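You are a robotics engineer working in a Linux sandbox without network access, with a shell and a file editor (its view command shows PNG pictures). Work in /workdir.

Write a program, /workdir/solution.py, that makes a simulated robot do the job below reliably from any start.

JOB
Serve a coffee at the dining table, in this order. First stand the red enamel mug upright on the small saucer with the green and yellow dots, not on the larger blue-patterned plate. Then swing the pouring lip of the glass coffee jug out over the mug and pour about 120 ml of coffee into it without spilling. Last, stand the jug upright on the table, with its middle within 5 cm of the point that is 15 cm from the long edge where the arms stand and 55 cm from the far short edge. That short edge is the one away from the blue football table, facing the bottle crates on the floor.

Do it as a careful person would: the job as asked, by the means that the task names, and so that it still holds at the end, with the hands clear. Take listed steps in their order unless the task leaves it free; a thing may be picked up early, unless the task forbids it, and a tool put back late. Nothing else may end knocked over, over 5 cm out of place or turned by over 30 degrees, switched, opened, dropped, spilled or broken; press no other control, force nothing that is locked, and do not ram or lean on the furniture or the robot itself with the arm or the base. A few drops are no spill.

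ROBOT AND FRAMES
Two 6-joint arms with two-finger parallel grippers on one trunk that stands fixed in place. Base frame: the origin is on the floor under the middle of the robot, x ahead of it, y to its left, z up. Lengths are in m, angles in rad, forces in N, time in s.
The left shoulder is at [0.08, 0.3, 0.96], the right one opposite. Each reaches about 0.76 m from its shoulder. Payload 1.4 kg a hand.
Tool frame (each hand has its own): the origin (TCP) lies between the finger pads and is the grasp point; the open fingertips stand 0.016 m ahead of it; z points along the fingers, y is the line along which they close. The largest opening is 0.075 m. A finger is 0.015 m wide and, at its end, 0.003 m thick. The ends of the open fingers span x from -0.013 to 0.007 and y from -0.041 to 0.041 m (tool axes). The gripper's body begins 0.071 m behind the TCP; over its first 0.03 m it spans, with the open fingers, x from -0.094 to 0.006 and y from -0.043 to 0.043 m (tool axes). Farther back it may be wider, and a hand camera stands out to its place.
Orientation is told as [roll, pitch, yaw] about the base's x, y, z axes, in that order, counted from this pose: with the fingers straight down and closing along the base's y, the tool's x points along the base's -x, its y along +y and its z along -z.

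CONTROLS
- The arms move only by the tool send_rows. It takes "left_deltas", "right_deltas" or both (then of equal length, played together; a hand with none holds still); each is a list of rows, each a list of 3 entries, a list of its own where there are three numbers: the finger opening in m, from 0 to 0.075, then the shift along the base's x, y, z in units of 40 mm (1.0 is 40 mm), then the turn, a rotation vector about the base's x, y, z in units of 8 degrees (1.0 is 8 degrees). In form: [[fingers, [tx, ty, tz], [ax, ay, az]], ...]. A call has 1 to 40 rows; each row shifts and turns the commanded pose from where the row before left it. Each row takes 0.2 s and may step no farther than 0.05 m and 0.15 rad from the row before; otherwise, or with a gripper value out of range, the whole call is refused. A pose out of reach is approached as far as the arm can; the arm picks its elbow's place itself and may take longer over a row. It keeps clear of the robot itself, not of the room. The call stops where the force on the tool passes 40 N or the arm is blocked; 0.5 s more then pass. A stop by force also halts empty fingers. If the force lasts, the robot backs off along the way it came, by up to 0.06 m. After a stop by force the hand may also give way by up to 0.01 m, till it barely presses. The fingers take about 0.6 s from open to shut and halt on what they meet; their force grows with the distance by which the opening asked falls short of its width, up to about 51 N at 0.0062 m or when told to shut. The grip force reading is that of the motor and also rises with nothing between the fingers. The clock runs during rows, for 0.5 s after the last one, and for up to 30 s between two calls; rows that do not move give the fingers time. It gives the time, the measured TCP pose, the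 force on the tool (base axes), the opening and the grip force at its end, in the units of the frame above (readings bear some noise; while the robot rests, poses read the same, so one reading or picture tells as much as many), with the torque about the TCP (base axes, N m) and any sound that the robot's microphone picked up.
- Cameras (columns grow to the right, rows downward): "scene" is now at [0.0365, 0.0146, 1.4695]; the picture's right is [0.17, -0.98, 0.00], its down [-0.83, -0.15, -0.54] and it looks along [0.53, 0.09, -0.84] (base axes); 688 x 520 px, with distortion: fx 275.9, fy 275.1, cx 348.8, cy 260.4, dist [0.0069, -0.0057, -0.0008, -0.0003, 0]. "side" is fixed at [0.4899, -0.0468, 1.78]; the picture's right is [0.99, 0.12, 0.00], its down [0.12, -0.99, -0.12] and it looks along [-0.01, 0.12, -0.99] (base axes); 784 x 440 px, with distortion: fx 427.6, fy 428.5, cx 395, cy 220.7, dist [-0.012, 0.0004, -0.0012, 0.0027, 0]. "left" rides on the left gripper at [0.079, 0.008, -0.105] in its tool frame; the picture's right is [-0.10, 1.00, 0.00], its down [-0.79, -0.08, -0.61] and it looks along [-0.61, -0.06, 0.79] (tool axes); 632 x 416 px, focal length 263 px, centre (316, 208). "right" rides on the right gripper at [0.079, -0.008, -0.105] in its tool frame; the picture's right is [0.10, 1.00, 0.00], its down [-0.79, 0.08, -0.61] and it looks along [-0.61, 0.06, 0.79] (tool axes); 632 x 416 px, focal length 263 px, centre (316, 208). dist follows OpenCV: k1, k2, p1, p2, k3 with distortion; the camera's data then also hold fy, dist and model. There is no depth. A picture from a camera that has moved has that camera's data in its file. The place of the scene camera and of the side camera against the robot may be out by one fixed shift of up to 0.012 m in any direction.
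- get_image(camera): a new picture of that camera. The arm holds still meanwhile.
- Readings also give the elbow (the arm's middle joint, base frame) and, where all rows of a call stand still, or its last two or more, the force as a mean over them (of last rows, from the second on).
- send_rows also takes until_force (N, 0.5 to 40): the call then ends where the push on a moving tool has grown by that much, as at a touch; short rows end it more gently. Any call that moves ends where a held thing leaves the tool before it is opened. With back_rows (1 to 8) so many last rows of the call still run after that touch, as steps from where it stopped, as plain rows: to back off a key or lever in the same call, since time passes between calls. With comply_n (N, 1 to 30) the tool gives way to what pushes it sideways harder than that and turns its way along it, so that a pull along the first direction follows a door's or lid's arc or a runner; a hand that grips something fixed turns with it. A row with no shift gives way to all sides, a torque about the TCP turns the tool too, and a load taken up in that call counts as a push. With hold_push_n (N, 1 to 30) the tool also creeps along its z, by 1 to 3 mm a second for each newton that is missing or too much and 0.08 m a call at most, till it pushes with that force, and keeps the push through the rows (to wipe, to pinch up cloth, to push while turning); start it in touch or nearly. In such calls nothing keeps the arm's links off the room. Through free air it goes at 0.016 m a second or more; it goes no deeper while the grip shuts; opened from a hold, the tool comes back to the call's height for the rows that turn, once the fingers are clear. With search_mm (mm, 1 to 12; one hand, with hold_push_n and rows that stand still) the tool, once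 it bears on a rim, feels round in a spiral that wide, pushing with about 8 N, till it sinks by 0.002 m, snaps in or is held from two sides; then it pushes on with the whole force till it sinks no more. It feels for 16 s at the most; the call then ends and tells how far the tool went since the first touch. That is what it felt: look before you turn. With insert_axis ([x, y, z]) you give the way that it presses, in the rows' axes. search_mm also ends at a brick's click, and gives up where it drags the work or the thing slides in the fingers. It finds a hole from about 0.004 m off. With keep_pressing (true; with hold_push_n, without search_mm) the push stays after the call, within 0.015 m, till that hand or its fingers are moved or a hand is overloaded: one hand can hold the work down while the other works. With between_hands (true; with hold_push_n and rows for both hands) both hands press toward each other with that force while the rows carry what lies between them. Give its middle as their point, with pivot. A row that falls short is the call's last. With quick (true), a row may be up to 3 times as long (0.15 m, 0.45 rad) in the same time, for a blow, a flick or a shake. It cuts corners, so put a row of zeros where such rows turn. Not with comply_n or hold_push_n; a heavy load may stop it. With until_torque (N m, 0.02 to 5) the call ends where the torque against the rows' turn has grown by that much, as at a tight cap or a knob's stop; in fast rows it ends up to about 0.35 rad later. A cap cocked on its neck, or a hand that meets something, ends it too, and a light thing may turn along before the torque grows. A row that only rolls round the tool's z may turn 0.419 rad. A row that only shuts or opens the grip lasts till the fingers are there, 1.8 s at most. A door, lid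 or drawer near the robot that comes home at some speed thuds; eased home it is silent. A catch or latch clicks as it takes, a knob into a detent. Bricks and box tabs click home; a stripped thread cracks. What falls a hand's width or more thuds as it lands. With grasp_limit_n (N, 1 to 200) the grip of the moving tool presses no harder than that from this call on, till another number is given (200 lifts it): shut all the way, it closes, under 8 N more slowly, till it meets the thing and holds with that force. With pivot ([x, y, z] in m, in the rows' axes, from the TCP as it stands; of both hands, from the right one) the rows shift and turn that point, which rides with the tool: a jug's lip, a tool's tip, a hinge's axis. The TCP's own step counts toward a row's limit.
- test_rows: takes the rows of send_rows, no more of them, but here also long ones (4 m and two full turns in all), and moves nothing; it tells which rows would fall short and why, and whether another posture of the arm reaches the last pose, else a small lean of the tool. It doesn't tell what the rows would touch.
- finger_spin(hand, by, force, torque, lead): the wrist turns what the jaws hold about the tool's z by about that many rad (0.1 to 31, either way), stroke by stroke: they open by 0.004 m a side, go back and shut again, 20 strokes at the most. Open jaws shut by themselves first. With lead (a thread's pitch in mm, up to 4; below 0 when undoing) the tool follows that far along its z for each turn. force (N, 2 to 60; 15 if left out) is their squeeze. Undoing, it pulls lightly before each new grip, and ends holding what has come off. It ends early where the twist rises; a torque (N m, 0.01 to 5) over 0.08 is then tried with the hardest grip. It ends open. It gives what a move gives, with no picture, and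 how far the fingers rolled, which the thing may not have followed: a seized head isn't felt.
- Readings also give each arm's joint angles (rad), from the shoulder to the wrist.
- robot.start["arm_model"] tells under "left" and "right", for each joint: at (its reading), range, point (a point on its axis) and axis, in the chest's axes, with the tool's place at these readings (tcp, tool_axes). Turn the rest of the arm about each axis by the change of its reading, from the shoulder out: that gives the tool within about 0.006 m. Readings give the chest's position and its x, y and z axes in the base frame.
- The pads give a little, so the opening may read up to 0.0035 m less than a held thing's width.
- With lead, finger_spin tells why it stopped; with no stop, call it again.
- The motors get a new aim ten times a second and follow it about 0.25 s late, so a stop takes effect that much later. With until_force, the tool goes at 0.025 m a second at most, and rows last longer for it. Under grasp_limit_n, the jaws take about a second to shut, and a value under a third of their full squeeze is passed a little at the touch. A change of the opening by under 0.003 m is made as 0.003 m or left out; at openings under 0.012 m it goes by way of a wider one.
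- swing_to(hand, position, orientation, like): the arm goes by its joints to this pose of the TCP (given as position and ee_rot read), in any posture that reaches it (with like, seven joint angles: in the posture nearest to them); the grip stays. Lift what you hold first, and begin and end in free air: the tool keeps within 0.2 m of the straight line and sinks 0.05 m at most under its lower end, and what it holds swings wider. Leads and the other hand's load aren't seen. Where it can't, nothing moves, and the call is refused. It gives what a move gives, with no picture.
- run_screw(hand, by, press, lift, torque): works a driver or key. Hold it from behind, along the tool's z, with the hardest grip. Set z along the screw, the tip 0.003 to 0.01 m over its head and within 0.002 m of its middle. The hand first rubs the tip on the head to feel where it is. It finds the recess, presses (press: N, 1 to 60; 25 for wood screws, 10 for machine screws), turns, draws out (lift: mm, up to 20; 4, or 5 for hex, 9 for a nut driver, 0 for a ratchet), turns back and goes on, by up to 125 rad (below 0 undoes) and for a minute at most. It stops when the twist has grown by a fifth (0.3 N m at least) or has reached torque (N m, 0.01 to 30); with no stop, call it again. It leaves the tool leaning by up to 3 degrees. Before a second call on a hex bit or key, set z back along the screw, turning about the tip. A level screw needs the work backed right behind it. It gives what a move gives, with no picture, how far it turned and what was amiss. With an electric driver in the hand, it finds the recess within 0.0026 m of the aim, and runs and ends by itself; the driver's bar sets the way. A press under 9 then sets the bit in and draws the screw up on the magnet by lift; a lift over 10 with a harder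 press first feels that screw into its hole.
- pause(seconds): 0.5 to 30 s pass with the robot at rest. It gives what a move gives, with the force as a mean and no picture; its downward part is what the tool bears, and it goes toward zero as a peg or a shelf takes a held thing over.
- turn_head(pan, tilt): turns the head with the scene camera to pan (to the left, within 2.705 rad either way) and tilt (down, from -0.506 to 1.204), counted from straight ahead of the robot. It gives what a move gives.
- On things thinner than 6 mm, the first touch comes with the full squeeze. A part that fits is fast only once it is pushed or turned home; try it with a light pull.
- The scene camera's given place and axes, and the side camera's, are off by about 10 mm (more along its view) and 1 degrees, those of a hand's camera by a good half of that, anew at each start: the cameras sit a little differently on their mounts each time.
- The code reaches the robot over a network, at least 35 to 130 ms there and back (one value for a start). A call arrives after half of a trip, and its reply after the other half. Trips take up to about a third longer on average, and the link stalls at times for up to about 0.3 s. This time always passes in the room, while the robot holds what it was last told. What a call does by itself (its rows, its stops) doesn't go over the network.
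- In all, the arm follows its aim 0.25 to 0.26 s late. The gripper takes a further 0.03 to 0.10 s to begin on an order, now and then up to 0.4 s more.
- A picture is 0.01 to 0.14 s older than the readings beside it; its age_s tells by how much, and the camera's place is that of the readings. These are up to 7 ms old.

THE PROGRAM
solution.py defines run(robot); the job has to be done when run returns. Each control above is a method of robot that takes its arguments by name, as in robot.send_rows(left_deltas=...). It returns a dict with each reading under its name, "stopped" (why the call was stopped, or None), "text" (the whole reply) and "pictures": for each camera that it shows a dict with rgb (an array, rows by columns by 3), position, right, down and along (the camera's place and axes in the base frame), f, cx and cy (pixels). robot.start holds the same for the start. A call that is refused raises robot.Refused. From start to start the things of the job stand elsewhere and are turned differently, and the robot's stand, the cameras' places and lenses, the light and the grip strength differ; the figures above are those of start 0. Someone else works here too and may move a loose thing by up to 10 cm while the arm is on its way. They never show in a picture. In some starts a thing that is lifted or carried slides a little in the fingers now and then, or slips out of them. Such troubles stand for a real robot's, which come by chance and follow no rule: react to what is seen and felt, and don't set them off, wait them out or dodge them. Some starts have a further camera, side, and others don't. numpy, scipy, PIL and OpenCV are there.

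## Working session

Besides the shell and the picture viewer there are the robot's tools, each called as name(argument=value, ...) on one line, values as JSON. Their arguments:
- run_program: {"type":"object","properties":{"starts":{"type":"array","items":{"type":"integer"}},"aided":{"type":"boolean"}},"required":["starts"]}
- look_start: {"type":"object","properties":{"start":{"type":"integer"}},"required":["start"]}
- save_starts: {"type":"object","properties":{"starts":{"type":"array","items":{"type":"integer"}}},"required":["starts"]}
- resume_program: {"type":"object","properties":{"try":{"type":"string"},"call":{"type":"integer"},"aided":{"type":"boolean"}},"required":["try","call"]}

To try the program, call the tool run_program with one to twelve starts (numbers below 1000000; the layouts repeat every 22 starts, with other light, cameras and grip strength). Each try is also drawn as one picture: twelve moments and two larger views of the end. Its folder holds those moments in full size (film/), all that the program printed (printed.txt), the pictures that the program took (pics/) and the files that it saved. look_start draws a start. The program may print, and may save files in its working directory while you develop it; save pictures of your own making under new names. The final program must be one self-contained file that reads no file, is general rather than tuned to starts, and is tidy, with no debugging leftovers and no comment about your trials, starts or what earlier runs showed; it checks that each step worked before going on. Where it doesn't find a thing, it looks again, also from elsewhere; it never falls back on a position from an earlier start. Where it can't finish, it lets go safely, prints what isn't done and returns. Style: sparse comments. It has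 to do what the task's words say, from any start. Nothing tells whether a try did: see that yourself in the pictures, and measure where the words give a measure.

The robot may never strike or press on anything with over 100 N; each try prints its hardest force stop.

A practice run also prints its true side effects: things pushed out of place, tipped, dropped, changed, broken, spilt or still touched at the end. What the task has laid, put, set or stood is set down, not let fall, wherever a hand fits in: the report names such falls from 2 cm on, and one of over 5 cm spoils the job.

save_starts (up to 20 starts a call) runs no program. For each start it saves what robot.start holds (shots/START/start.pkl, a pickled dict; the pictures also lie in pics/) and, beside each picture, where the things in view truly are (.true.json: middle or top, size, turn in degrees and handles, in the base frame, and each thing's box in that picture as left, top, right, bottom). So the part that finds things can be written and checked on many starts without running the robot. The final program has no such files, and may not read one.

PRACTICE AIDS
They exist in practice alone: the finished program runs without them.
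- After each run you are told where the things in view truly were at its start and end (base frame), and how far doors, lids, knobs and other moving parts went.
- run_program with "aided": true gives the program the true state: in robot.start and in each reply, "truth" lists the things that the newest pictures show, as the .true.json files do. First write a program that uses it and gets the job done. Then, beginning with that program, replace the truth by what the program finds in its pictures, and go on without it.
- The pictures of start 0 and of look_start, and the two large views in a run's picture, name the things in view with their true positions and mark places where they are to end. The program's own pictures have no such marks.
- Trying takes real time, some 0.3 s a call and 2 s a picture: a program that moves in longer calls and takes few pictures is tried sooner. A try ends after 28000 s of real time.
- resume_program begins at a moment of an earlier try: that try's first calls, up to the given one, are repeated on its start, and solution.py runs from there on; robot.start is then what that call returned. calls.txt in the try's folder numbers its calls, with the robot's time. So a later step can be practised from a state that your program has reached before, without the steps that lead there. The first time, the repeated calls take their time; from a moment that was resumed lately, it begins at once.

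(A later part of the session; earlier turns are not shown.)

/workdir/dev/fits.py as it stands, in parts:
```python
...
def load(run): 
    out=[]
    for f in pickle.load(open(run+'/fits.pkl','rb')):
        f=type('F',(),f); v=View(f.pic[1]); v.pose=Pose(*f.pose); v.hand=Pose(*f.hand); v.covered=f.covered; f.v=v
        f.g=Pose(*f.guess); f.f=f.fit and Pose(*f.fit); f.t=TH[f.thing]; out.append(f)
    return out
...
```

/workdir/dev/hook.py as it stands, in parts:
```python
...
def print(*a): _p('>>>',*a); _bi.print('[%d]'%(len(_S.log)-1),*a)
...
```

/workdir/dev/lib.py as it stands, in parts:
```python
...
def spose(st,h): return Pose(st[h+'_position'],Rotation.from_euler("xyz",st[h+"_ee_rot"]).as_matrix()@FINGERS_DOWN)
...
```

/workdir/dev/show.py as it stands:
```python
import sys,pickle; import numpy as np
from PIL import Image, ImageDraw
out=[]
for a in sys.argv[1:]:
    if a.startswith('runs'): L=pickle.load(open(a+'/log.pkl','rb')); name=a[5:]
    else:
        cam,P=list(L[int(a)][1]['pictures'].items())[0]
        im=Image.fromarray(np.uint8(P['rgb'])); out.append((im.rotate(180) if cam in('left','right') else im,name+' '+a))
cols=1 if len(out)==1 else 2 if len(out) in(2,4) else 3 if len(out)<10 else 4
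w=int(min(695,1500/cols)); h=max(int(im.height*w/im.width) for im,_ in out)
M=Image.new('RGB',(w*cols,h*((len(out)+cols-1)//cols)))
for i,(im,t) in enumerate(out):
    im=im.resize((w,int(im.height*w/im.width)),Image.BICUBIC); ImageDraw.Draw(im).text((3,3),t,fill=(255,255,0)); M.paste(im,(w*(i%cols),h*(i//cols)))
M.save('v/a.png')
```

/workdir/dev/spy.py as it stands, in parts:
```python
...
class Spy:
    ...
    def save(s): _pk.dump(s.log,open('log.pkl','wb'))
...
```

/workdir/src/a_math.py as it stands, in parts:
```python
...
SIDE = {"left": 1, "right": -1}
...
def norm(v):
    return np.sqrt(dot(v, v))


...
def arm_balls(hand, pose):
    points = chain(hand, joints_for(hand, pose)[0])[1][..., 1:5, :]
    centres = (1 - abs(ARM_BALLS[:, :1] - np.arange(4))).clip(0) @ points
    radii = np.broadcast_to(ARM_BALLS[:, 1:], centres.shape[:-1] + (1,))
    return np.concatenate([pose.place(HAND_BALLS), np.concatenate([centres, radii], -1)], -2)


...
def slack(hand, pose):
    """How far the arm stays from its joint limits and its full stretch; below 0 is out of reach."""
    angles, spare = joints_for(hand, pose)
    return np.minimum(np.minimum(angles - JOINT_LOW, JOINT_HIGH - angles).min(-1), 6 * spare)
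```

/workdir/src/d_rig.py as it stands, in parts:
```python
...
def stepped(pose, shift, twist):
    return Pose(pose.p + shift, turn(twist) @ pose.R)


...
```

```bash
cd /workdir && python3 dev/show.py runs/052_start13 3 5 && cp v/a.png v/b.png && python3 - <<'EOF'
from PIL import Image
import glob
a=Image.open('/workdir/v/b.png'); f=Image.open(sorted(glob.glob('/workdir/runs/052_start13/film/*.png'))[-1]); print(f.size)
f=f.crop((150,150,450,350)).resize((690,460),Image.BICUBIC)
M=Image.new('RGB',(1390,920)); M.paste(a,(0,0)); M.paste(f,(0,460))
import pickle,numpy as np
L=pickle.load(open('/workdir/runs/050_start20/log.pkl','rb'))
i=[i for i,e in enumerate(L) if e[0]=='pic' and 'scene' in e[1]['pictures'] and i<44][-1]
M.paste(Image.fromarray(np.uint8(L[i][1]['pictures']['scene']['rgb'])).crop((388,150,688,350)).resize((690,460),Image.BICUBIC),(695,460)); M.save('/workdir/v/a.png'); print(i)
EOF
head -18 runs/050_start20/trace.txt | cut -c1-180
```

```text
(640, 400)
43
[5 4s] mount left q0.93
[10 8s] mount right q0.87
[12 10s] table (0.810 -0.222 0.760 y0 t0) q0.42
[13 10s] survey mug(0.520 -0.025 0.760 y0 t0) saucer(0.500 -0.180 0.760 y0 t0) jug(0.480 -0.496 0.760 y-99 t0) goal [ 0.539 -0.391] depth 44.6
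[13 10s] shift mug right cost 0.0 dip 50 head 2 -> (0.500 -0.180 0.768 y0 t0) True
[15 17s]   see mug q0.66 [-24  19  -4] y-1 t2.3
[19 21s]   see mug q0.66 [2 0 0] y-1 t2.1
[23 25s]   see mug q0.59 [ 3 -2  0] y0 t2.1
[27 28s]   see mug q0.52 [0 0 1] y0 t1.9
[29 30s]   see mug q0.45 [-4  0  1] y0 t2.8
[29 30s] took mug right w 0.0057 off [ 5  2 -1] [-2.  1. -0.]
[30 35s] carried right w 0.0057 err [ 0  2 -1] [-0.  0. -0.] gap 12 F [3.2, 1.8, -1.7]
[32 40s]   see mug q0.64 [-8 14 -4] y-2 t6.5
[32 40s]   see saucer q0.64 [-32  35   0] y0 t6.0 [-1 -3 37]
[36 44s]   see mug q0.66 [-1 -1  1] y0 t4.8
[36 44s]   see saucer q0.74 [0 0 0] y0 t6.2 [-4 -2  9]
[43 58s] survey mug(0.501 -0.179 0.768 y6 t0) saucer(0.499 -0.180 0.760 y6 t0) jug(0.477 -0.493 0.760 y-99 t0) goal [ 0.539 -0.391] depth 44.7
[43 58s] plan right cost 1.7 az 48 dip 7
```

View /workdir/v/a.png

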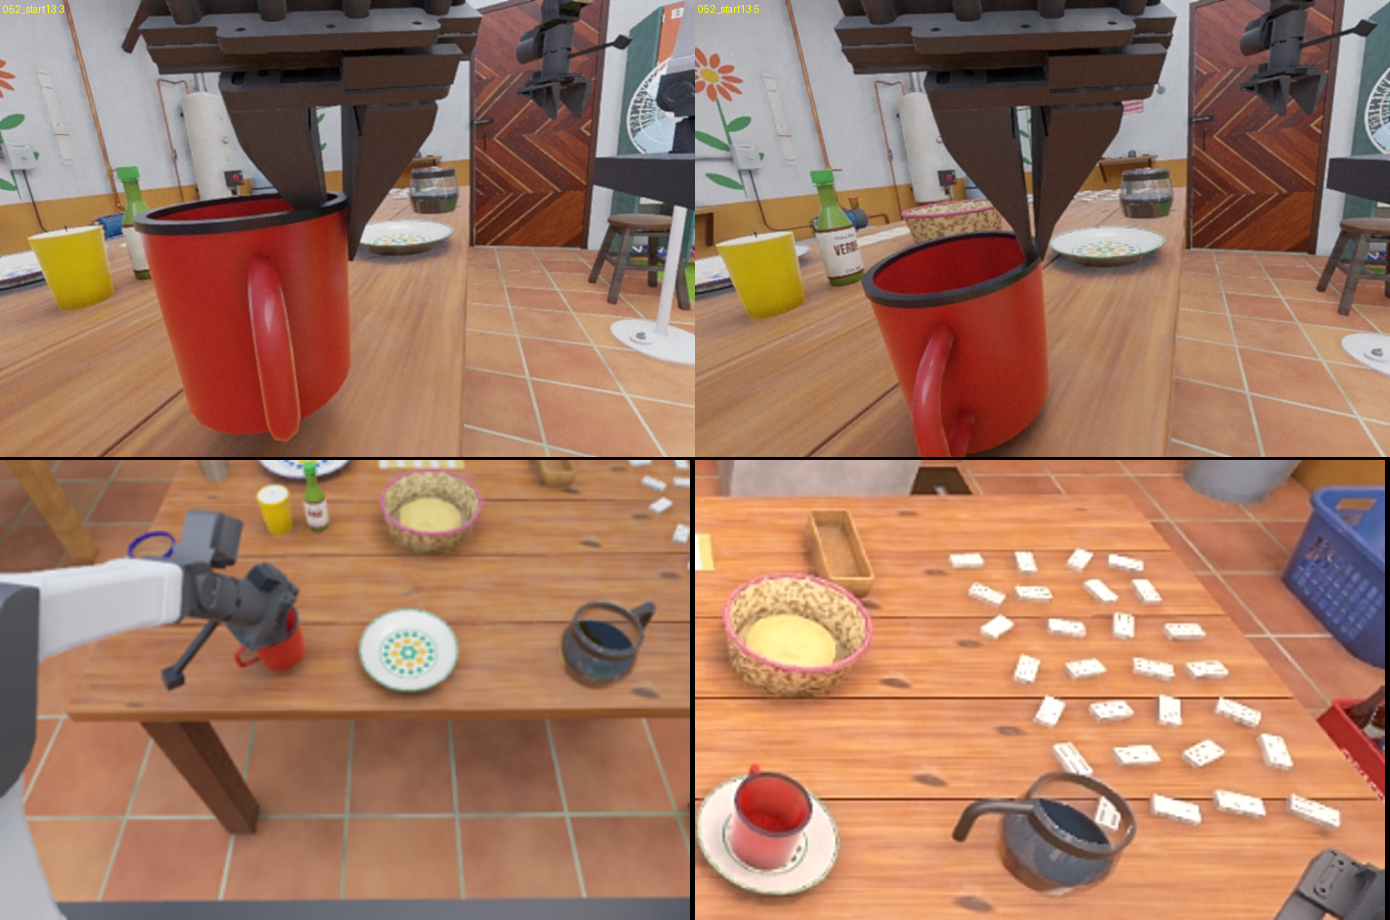

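```bash
cd /workdir && sed -n '28,217p' src/a_math.py; sed -n '1,75p' src/b_view.py
```

```text
def norm(v):
    return np.sqrt(dot(v, v))


def unit(v):
    return np.asarray(v, float) / np.maximum(norm(v), 1e-12)[..., None]


def along(axis, amount):
    return np.asarray(amount, float)[..., None] * axis


def turn(axis, angle=1.0):
    vector = along(np.asarray(axis), angle)
    return Rotation.from_rotvec(vector.reshape(-1, 3)).as_matrix().reshape(vector.shape + (3,))


def turn_vector(matrix):
    return Rotation.from_matrix(np.array(matrix)).as_rotvec()


def wrap(angle):
    return (angle + pi) % (2 * pi) - pi


def heading(v):
    return np.arctan2(v[..., 1], v[..., 0])


def level(angle):
    return along(X, cos(angle)) + along(Y, sin(angle))


def between(a, b):
    """The shortest turn that takes direction a to direction b."""
    axis = np.cross(a, b)
    return turn(unit(axis), np.arctan2(norm(axis), a @ b))


def soft(value, low, high):
    return np.clip((value - low) / (high - low), 0, 1)


def combinations(*choices):
    return [grid.ravel() for grid in np.meshgrid(*choices, indexing="ij")]


class Pose:
    """A place with axes, or an array of them."""

    def __init__(self, p=(0, 0, 0), R=np.eye(3)):
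        shape = np.broadcast_shapes(np.shape(p)[:-1], R.shape[:-2])
        self.p, self.R = np.zeros(shape + (3,)) + p, np.broadcast_to(R, shape + (3, 3))

    def __call__(self, points):
        return np.einsum("...ij,...j->...i", self.R, points) + self.p

    def __matmul__(self, other):
        return Pose(self(other.p), self.R @ other.R)

    def __add__(self, shift):
        return Pose(self.p + shift, self.R)

    def __getitem__(self, index):
        return Pose(self.p[index], self.R[index])

    @property
    def inverse(self):
        return Pose(R=self.R.swapaxes(-1, -2)) @ Pose(-self.p)

    @property
    def up(self):
        return self.R[..., 2]

    @property
    def yaw(self):
        return heading(self.R[..., 0])

    @property
    def tilt(self):
        return np.arccos(np.clip(self.up[..., 2], -1, 1))

    def turned(self, matrix, about):
        return Pose(about, matrix) @ Pose(self.p - about, self.R)

    def back(self, distance):
        return self + along(self.up, -distance)

    def place(self, balls):
        """Balls (x, y, z, radius) that ride with the pose."""
        centres = balls[:, :3] @ self.R.swapaxes(-1, -2) + self.p[..., None, :]
        return np.concatenate([centres, np.broadcast_to(balls[:, 3:], centres.shape[:-1] + (1,))], -1)


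def upright(p, yaw=0.0):
    return Pose(p, turn(Z, yaw))


def gap(these, those):
    """The least distance between two sets of balls."""
    apart = norm(these[..., :, None, :3] - those[..., None, :, :3])
    return (apart - these[..., :, None, 3] - those[..., None, :, 3]).min((-1, -2))


# ---------------------------------------------------------------- the arms' reach, bulk and sag

FINGERS_DOWN = np.diag([-1.0, 1.0, -1.0])
JOINT_LOW = np.array([-2.58, -1.53, 0.04, -1.53, 0.04, -2.05])
JOINT_HIGH = np.array([3.01, 2.05, 3.05, 1.53, 3.10, 2.05])
STIFFNESS = np.array([80, 80, 80, 13, 13, 13])
SHOULDER = np.array([0.06, -0.3, 0.96])
UPPER_ARM, FOREARM, WRIST = 0.264, 0.2522, 0.074
HAND = np.array([0.044, 0, 0.1663])
HAND_BALLS = np.array([[0, 0, 0, 0.02], [-0.02, 0, -0.04, 0.035], [-0.044, 0, -0.085, 0.06],
                       [-0.044, 0, -0.13, 0.045], [0.04, 0, -0.11, 0.03], [0.079, 0, -0.105, 0.03]])
# Place along the links (0 shoulder, 1 elbow, 2 and 3 wrist joints) and radius.
ARM_BALLS = np.array([[3, 0.05], [2, 0.05], [1.67, 0.045], [1.33, 0.055], [1, 0.07], [0.65, 0.055], [0.3, 0.055]])

Load = namedtuple("Load", "weight middle")
NO_LOAD = Load(0.0, 0 * Z)


def pointing(yaw, dip, roll=0.0):
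    """Tool axes with the fingers along a heading and dipped below the level."""
    return turn(Z, yaw) @ turn(Y, dip - pi / 2) @ FINGERS_DOWN @ turn(Z, roll)


def bearing(hand, p):
    return heading(p - SHOULDER * [1, -SIDE[hand], 1])


def as_right(hand, pose):
    """Mirrors a pose of the left arm into one of the right arm, and back."""
    mirror = np.array([1.0, -SIDE[hand], 1.0])
    return Pose(pose.p * mirror, pose.R * np.outer(mirror, mirror))


def joints_for(hand, pose):
    """The joint angles at a tool pose, and how much farther the arm could stretch."""
    pose = as_right(hand, pose)
    wrist = pose(-HAND) - SHOULDER
    swing = heading(wrist)
    out, across = level(swing), level(swing + pi / 2)
    pitch = np.arctan2(dot(pose.up, out), pose.up[..., 2]) % (2 * pi)
    bend = -np.arcsin(np.clip(dot(pose.up, across), -1, 1))
    hinge = along(out, cos(pitch)) - along(Z, sin(pitch))
    roll = np.arctan2(-dot(pose.R[..., 1], hinge), dot(pose.R[..., 0], hinge))
    r, h = dot(wrist, out) - 0.02 - WRIST * sin(pitch), wrist[..., 2] - WRIST * cos(pitch)
    span = np.hypot(r, h)
    elbow = np.arccos(np.clip((span ** 2 - UPPER_ARM ** 2 - FOREARM ** 2) / (2 * UPPER_ARM * FOREARM), -1, 1))
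    lift = np.arctan2(r, h) - np.arctan2(FOREARM * sin(elbow), UPPER_ARM + FOREARM * cos(elbow))
    angles = [swing, lift, elbow + 0.24, pitch - lift - elbow - 0.24, bend + pi / 2, roll]
    return np.stack(angles, -1), UPPER_ARM + FOREARM - span


def chain(hand, angles):
    """The tool's pose at these joint angles, with a point and the axis of each joint."""
    swing, lift, elbow, wrist, bend, roll = np.moveaxis(angles, -1, 0)
    out, across = level(swing), level(swing + pi / 2)
    points = [SHOULDER + 0 * out, SHOULDER + 0.02 * out]
    for length, pitch in ((UPPER_ARM, lift), (FOREARM, lift + elbow - 0.24), (WRIST, lift + elbow + wrist)):
        points.append(points[-1] + length * (along(out, sin(pitch)) + along(Z, cos(pitch))))
    flange = turn(Z, swing) @ turn(Y, pitch)
    tool = Pose(points[-1], flange @ turn(X, bend - pi / 2) @ turn(Z, roll)) @ Pose(HAND)
    axes, mirror = [Z + 0 * out, across, across, across, flange[..., 0], tool.up], [1, -SIDE[hand], 1]
    return as_right(hand, tool), np.stack(points + points[-1:], -2) * mirror, np.stack(axes, -2) * mirror


def arm_balls(hand, pose):
    points = chain(hand, joints_for(hand, pose)[0])[1][..., 1:5, :]
    centres = (1 - abs(ARM_BALLS[:, :1] - np.arange(4))).clip(0) @ points
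    radii = np.broadcast_to(ARM_BALLS[:, 1:], centres.shape[:-1] + (1,))
    return np.concatenate([pose.place(HAND_BALLS), np.concatenate([centres, radii], -1)], -2)


def braced(hand, pose, load):
    """The pose to command so that the soft joints come to rest at `pose` under a load."""
    if not load.weight:
        return pose
    angles = joints_for(hand, pose)[0]
    tool, points, axes = chain(hand, angles)
    levers = np.cross(axes, tool(load.middle)[..., None, :] - points)[..., 2]
    return chain(hand, angles - SIDE[hand] * load.weight * levers / STIFFNESS)[0] @ tool.inverse @ pose


def slack(hand, pose):
    """How far the arm stays from its joint limits and its full stretch; below 0 is out of reach."""
    angles, spare = joints_for(hand, pose)
    return np.minimum(np.minimum(angles - JOINT_LOW, JOINT_HIGH - angles).min(-1), 6 * spare)

# ---------------------------------------------------------------- pictures and outlines

class View:
    """A picture with its camera's pose; `covered` marks what the camera's own hand hides."""

    def __init__(self, picture):
        self.focal = np.array([picture["f"], picture.get("fy", picture["f"])])
        self.centre = np.array([picture["cx"], picture["cy"]])
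        rgb = np.ascontiguousarray(picture["rgb"])
        if picture.get("dist") is not None:
            lens = np.array([[self.focal[0], 0, self.centre[0]], [0, self.focal[1], self.centre[1]], Z])
            rgb = cv2.undistort(rgb, lens, np.asarray(picture["dist"], float))
        self.rgb = cv2.GaussianBlur(rgb.astype(np.float32), (0, 0), 0.6)
        axes = np.array([picture["right"], picture["down"], picture["along"]]).T
        self.pose = Pose(picture["position"], turn(turn_vector(axes)))
        self.covered = np.ones(rgb.shape[:2], np.uint8)
        self.covered[3:-3, 3:-3] = 0

    def project(self, points):
        q = (points - self.pose.p) @ self.pose.R
        return q[..., :2] / np.maximum(q[..., 2:], 0.01) * self.focal + self.centre

    def ray(self, pixels):
        q = (np.asarray(pixels) - self.centre) / self.focal
        return q @ self.pose.R[:, :2].T + self.pose.up

    def colours(self, pixels, image=None):
        grid = pixels.reshape(len(pixels), -1, 2).astype(np.float32)
        image = self.rgb if image is None else image
        found = cv2.remap(image, grid, None, cv2.INTER_LINEAR, borderMode=cv2.BORDER_REPLICATE)
        return found.reshape(pixels.shape[:-1] + image.shape[2:])

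    def shows(self, pixels):
        u, v = np.moveaxis(np.clip(np.rint(pixels), 0, np.array(self.covered.shape[::-1]) - 1).astype(int), -1, 0)
        return self.covered[v, u] == 0

    def cover(self, points):
        hull = cv2.convexHull(np.clip(self.project(points), -3000, 3000).astype(np.int32))
        cv2.fillConvexPoly(self.covered, hull, 1)
        cv2.polylines(self.covered, [hull], True, 1, 5)

    def cover_balls(self, balls):
        for centre, radius in zip(balls[:, :3], balls[:, 3]):
            if dot(centre - self.pose.p, self.pose.up) > radius:
                facing = between(Z, centre - self.pose.p)
                self.cover(centre + ring(radius, 0, 12) @ facing.T)


# An outline is an array of samples: point, tangent, inward direction, and the colour
# weights under which the inside is the brighter side.
DARK = (-1.0, 0.0, 0.0)
SOOTY = (-0.15, -0.25, -0.6)
RED = (0.3, -1.0, 0.0)
COOL = (-0.6, 0.2, 0.7)


def stroke(points, tangents, inward, tint):
    return np.stack(np.broadcast_arrays(points, tangents, inward, np.array(tint)), 1)


def line(a, b, count):
    a, b = np.array(a, float), np.array(b, float)
    return a + (np.arange(count)[:, None] + 0.5) / count * (b - a), np.tile(unit(b - a), (count, 1))


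def arc(radius, z, middle, half, count):
    angles = middle + half * (2 * (np.arange(count) + 0.5) / count - 1)
    return radius * level(angles) + z * Z, level(angles + pi / 2)


def ring(radius, z, count=8):
    return arc(radius, z, 0, pi, count)[0]
```

```bash
cd /workdir && cat > dev/t_reach.py <<'EOF'
exec(open('dev/lib.py').read()); exec(open('src/d_rig.py').read())
import re
low=[]
for run in sys.argv[1:]:
    L=pickle.load(open(run+'/log.pkl','rb')); cmd={h:spose(L[0][1],h) for h in SIDE}
    for i,(n,d) in enumerate(L):
        if n!='send_rows': continue
        key=list(d['args'])[0]; h=key[:-7]
        if cmd[h] is None: continue
        s=[]
        for r in d['args'][key]:
            cmd[h]=stepped(cmd[h],0.04*np.array(r[1]),rad(8)*np.array(r[2])); s.append(float(slack(h,cmd[h])))
        out=[v for k,v in d.items() if 'out of reach' in k]
        if out: print(run,i,h,out[0][:70],np.round(s,2)[:12]); cmd[h]=None
        elif d['stopped']: cmd[h]=spose(d,h)
        else: low.append((round(min(s),3),run[5:],i))
print(sorted(low)[:25])
EOF
python3 dev/t_reach.py runs/02[56]_* runs/042_* runs/050_*
```

```text
runs/026_start11 39 left row 6 (row 6: the arm would meet the other arm; short by 0.012 m and 0 [0.27 0.26 0.24 0.23 0.18 0.13 0.11 0.11]
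runs/026_start5 57 right row 6 (row 6: joint 4 at its end (1 is at the shoulder); short by 0.01 [ 0.16  0.14  0.1   0.05 -0.06 -0.15 -0.25 -0.25]
runs/050_start13 48 right row 17 (row 17: the arm would meet the other arm; short by 0.007 m and [0.34 0.34 0.35 0.35 0.35 0.36 0.36 0.37 0.37 0.38 0.38 0.38]
runs/050_start13 56 left row 3 (row 3: the arm would meet the other arm; short by 0.003 m and 0 [0.07 0.07 0.06 0.05 0.05 0.06 0.06 0.06]
runs/050_start20 73 right row 5 (row 5: joint 4 at its end (1 is at the shoulder); short by 0.00 [-0.2  -0.21 -0.21 -0.22 -0.22 -0.22]
runs/050_start21 50 left row 5 (row 5: the arm would meet the other arm; short by 0.017 m and 0 [0.3  0.29 0.27 0.24 0.22 0.21 0.2  0.2 ]
[(-0.196, '050_start20', 71), (-0.152, '026_start6', 71), (-0.137, '050_start20', 70), (-0.126, '026_start6', 72), (-0.073, '050_start20', 69), (-0.024, '050_start21', 107), (-0.016, '042_start14', 76), (0.001, '042_start14', 78), (0.002, '026_start11', 60), (0.003, '025_start1', 64), (0.005, '025_start1', 63), (0.008, '042_start14', 100), (0.017, '025_start1', 66), (0.018, '026_start12', 61), (0.02, '026_start10', 95), (0.02, '026_start11', 58), (0.02, '026_start11', 61), (0.02, '050_start18', 96), (0.024, '042_start12', 57), (0.027, '042_start14', 122), (0.033, '042_start12', 106), (0.033, '042_start14', 102), (0.035, '025_start1', 76), (0.036, '042_start12', 108), (0.036, '042_start12', 110)]
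```

```bash
cd /workdir && cat > dev/t_meet.py <<'EOF'
exec(open('dev/lib.py').read()); exec(open('src/d_rig.py').read())
low=[]
for run in sys.argv[1:]:
    L=pickle.load(open(run+'/log.pkl','rb')); m=(9,)
    for i,(n,d) in enumerate(L):
        if n!='send_rows': continue
        a,b=[arm_balls(h,spose(d,h)) for h in SIDE]; G=norm(a[:,None,:3]-b[None,:,:3])-a[:,None,3]-b[None,:,3]
        out=[v for k,v in d.items() if 'out of reach' in k and 'other arm' in v]
        if out: print(run,i,list(d['args']),'gap %.3f'%G.min(),np.unravel_index(G.argmin(),G.shape))
        else: m=min(m,(round(float(G.min()),3),i,tuple(map(int,np.unravel_index(G.argmin(),G.shape)))))
    print('   ',run,m)
EOF
python3 dev/t_meet.py runs/02[56]_* runs/042_* runs/050_* | sed 's/np.int64//g'; sed -n 22,42p runs/050_start13/trace.txt | cut -c1-170; grep -n -A3 -B8 "other arm" runs/050_start21/trace.txt | cut -c1-170;  python3 dev/show.py runs/050_start13 49 runs/050_start21 51
```

```text
    runs/025_start0 (0.064, 36, (2, 2))
    runs/025_start1 (0.118, 33, (2, 0))
    runs/025_start4 (0.053, 36, (5, 0))
    runs/026_start10 (0.083, 31, (2, 0))
runs/026_start11 39 ['left_deltas'] gap 0.045 ((6), (2))
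    runs/026_start11 (0.053, 33, (7, 2))
    runs/026_start12 (0.106, 36, (2, 2))
    runs/026_start2 (0.11, 28, (2, 0))
    runs/026_start3 (0.057, 31, (2, 0))
    runs/026_start5 (0.058, 35, (6, 2))
    runs/026_start6 (0.071, 36, (2, 0))
    runs/026_start7 (0.098, 29, (2, 0))
    runs/026_start8 (0.111, 27, (2, 2))
    runs/026_start9 (0.09, 30, (6, 2))
    runs/042_start12 (0.094, 37, (2, 2))
    runs/042_start14 (0.083, 28, (2, 0))
    runs/042_start15 (0.093, 58, (2, 2))
    runs/042_start16 (0.11, 30, (2, 2))
runs/050_start13 48 ['right_deltas'] gap 0.060 ((2), (0))
runs/050_start13 56 ['left_deltas'] gap 0.054 ((6), (1))
    runs/050_start13 (0.053, 50, (6, 1))
    runs/050_start17 (0.09, 39, (6, 2))
    runs/050_start18 (0.068, 37, (2, 2))
    runs/050_start19 (0.081, 31, (2, 0))
    runs/050_start20 (0.081, 40, (2, 2))
runs/050_start21 50 ['left_deltas'] gap 0.066 ((6), (2))
    runs/050_start21 (0.071, 42, (6, 2))
[47 64s] carried left w 0.006 err [1 0 8] [-1. -1. -0.] gap 3 F [-5.8, 6.3, -1.8]
[48 68s] !! [('right', 'row 17 (row 17: the arm would meet the other arm; short by 0.007 m and 0.017 rad)')]
[49 68s]   see mug q0.46 [14  5 -4] y-1 t8.8
[49 68s]   see saucer q0.72 [15 -2  9] y0 t3.2 [ 4 10 42]
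[52 72s]   see mug q0.51 [-4 -2 -1] y0 t2.5
[52 72s]   see saucer q0.76 [0 0 0] y0 t3.2 [ 0 -3  8]
[56 78s] !! [('left ', 'row 3 (row 3: the arm would meet the other arm; short by 0.003 m and 0.0 rad)')]
[59 88s] survey mug(0.528 -0.020 0.768 y159 t0) saucer(0.524 -0.013 0.760 y159 t0) jug(0.505 -0.312 0.760 y120 t0) goal [ 0.566 -0.375] depth 51.0
[59 88s] plan right cost 1.3 az 60 dip 7
[59 88s] shift jug right cost 1.7 dip 48 head -35 -> (0.625 -0.271 0.760 y100 t0) True
[61 94s]   see jug q0.66 [7 5 6] y1 t1.7
[65 98s]   see jug q0.62 [-2 -2  0] y0 t1.5
[68 100s]   see jug q0.69 [ 0  0 -1] y0 t1.9
[70 102s]   see jug q0.61 [ 1  0 -1] y0 t2.1
[72 103s]   see jug q0.56 [-4 -1  0] y-2 t2.4
[72 103s] took jug right w 0.0063 off [-2 -5  1] [ 0. -0.  2.]
[73 109s] carried right w 0.0054 err [-2  2  1] [1. 1. 1.] gap 4 F [2.7, 0.8, 2.5]
[77 117s] survey mug(0.528 -0.020 0.768 y159 t0) saucer(0.524 -0.013 0.760 y159 t0) jug(0.617 -0.273 0.760 y105 t0) goal [ 0.566 -0.375] depth 49.2
[77 117s] plan right cost 1.3 az 60 dip 7
[79 124s]   see jug q0.49 [4 3 8] y-2 t3.9
[82 127s]   see jug q0.51 [-1  1  0] y0 t3.5
14-[36 47s]   see mug q0.44 [-1  1  0] y0 t3.8
15-[38 50s]   see mug q0.43 [-2  0  2] y-2 t3.2
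16-[38 50s] took mug left w 0.0067 off [ 4  1 -2] [0. 2. 1.]
17-[39 56s] carried left w 0.0067 err [2 1 6] [-1. -1. -0.] gap 5 F [-4.2, 3.5, -1.7]
18-[41 60s]   see mug q0.70 [11 22  6] y2 t4.6
19-[41 60s]   see saucer q0.67 [16  7 24] y0 t6.1 [ 1 19 39]
20-[46 65s]   see mug q0.67 [ 1  1 -1] y0 t4.5
21-[46 65s]   see saucer q0.74 [ 0  1 -1] y0 t6.0 [2 1 5]
22:[50 71s] !! [('left ', 'row 5 (row 5: the arm would meet the other arm; short by 0.017 m and 0.0 rad)')]
23-[53 79s] survey mug(0.544 0.050 0.768 y-9 t0) saucer(0.541 0.053 0.760 y-9 t0) jug(0.601 -0.162 0.760 y63 t0) goal [ 0.629 -0.22 ] depth 43.4
24-[53 79s] plan right cost 3.4 az 66 dip 7
25-[53 79s] shift jug right cost 0.9 dip 41 head 14 -> (0.662 -0.122 0.760 y60 t0) TrueTraceback (most recent call last):
  File "/workdir/dev/show.py", line 7, in <module>
    cam,P=list(L[int(a)][1]['pictures'].items())[0]
          ~~~~~~~~~~~~~~~~~~~~~~~~~~~~~~~~~~~~~~^^^
IndexError: list index out of range
```

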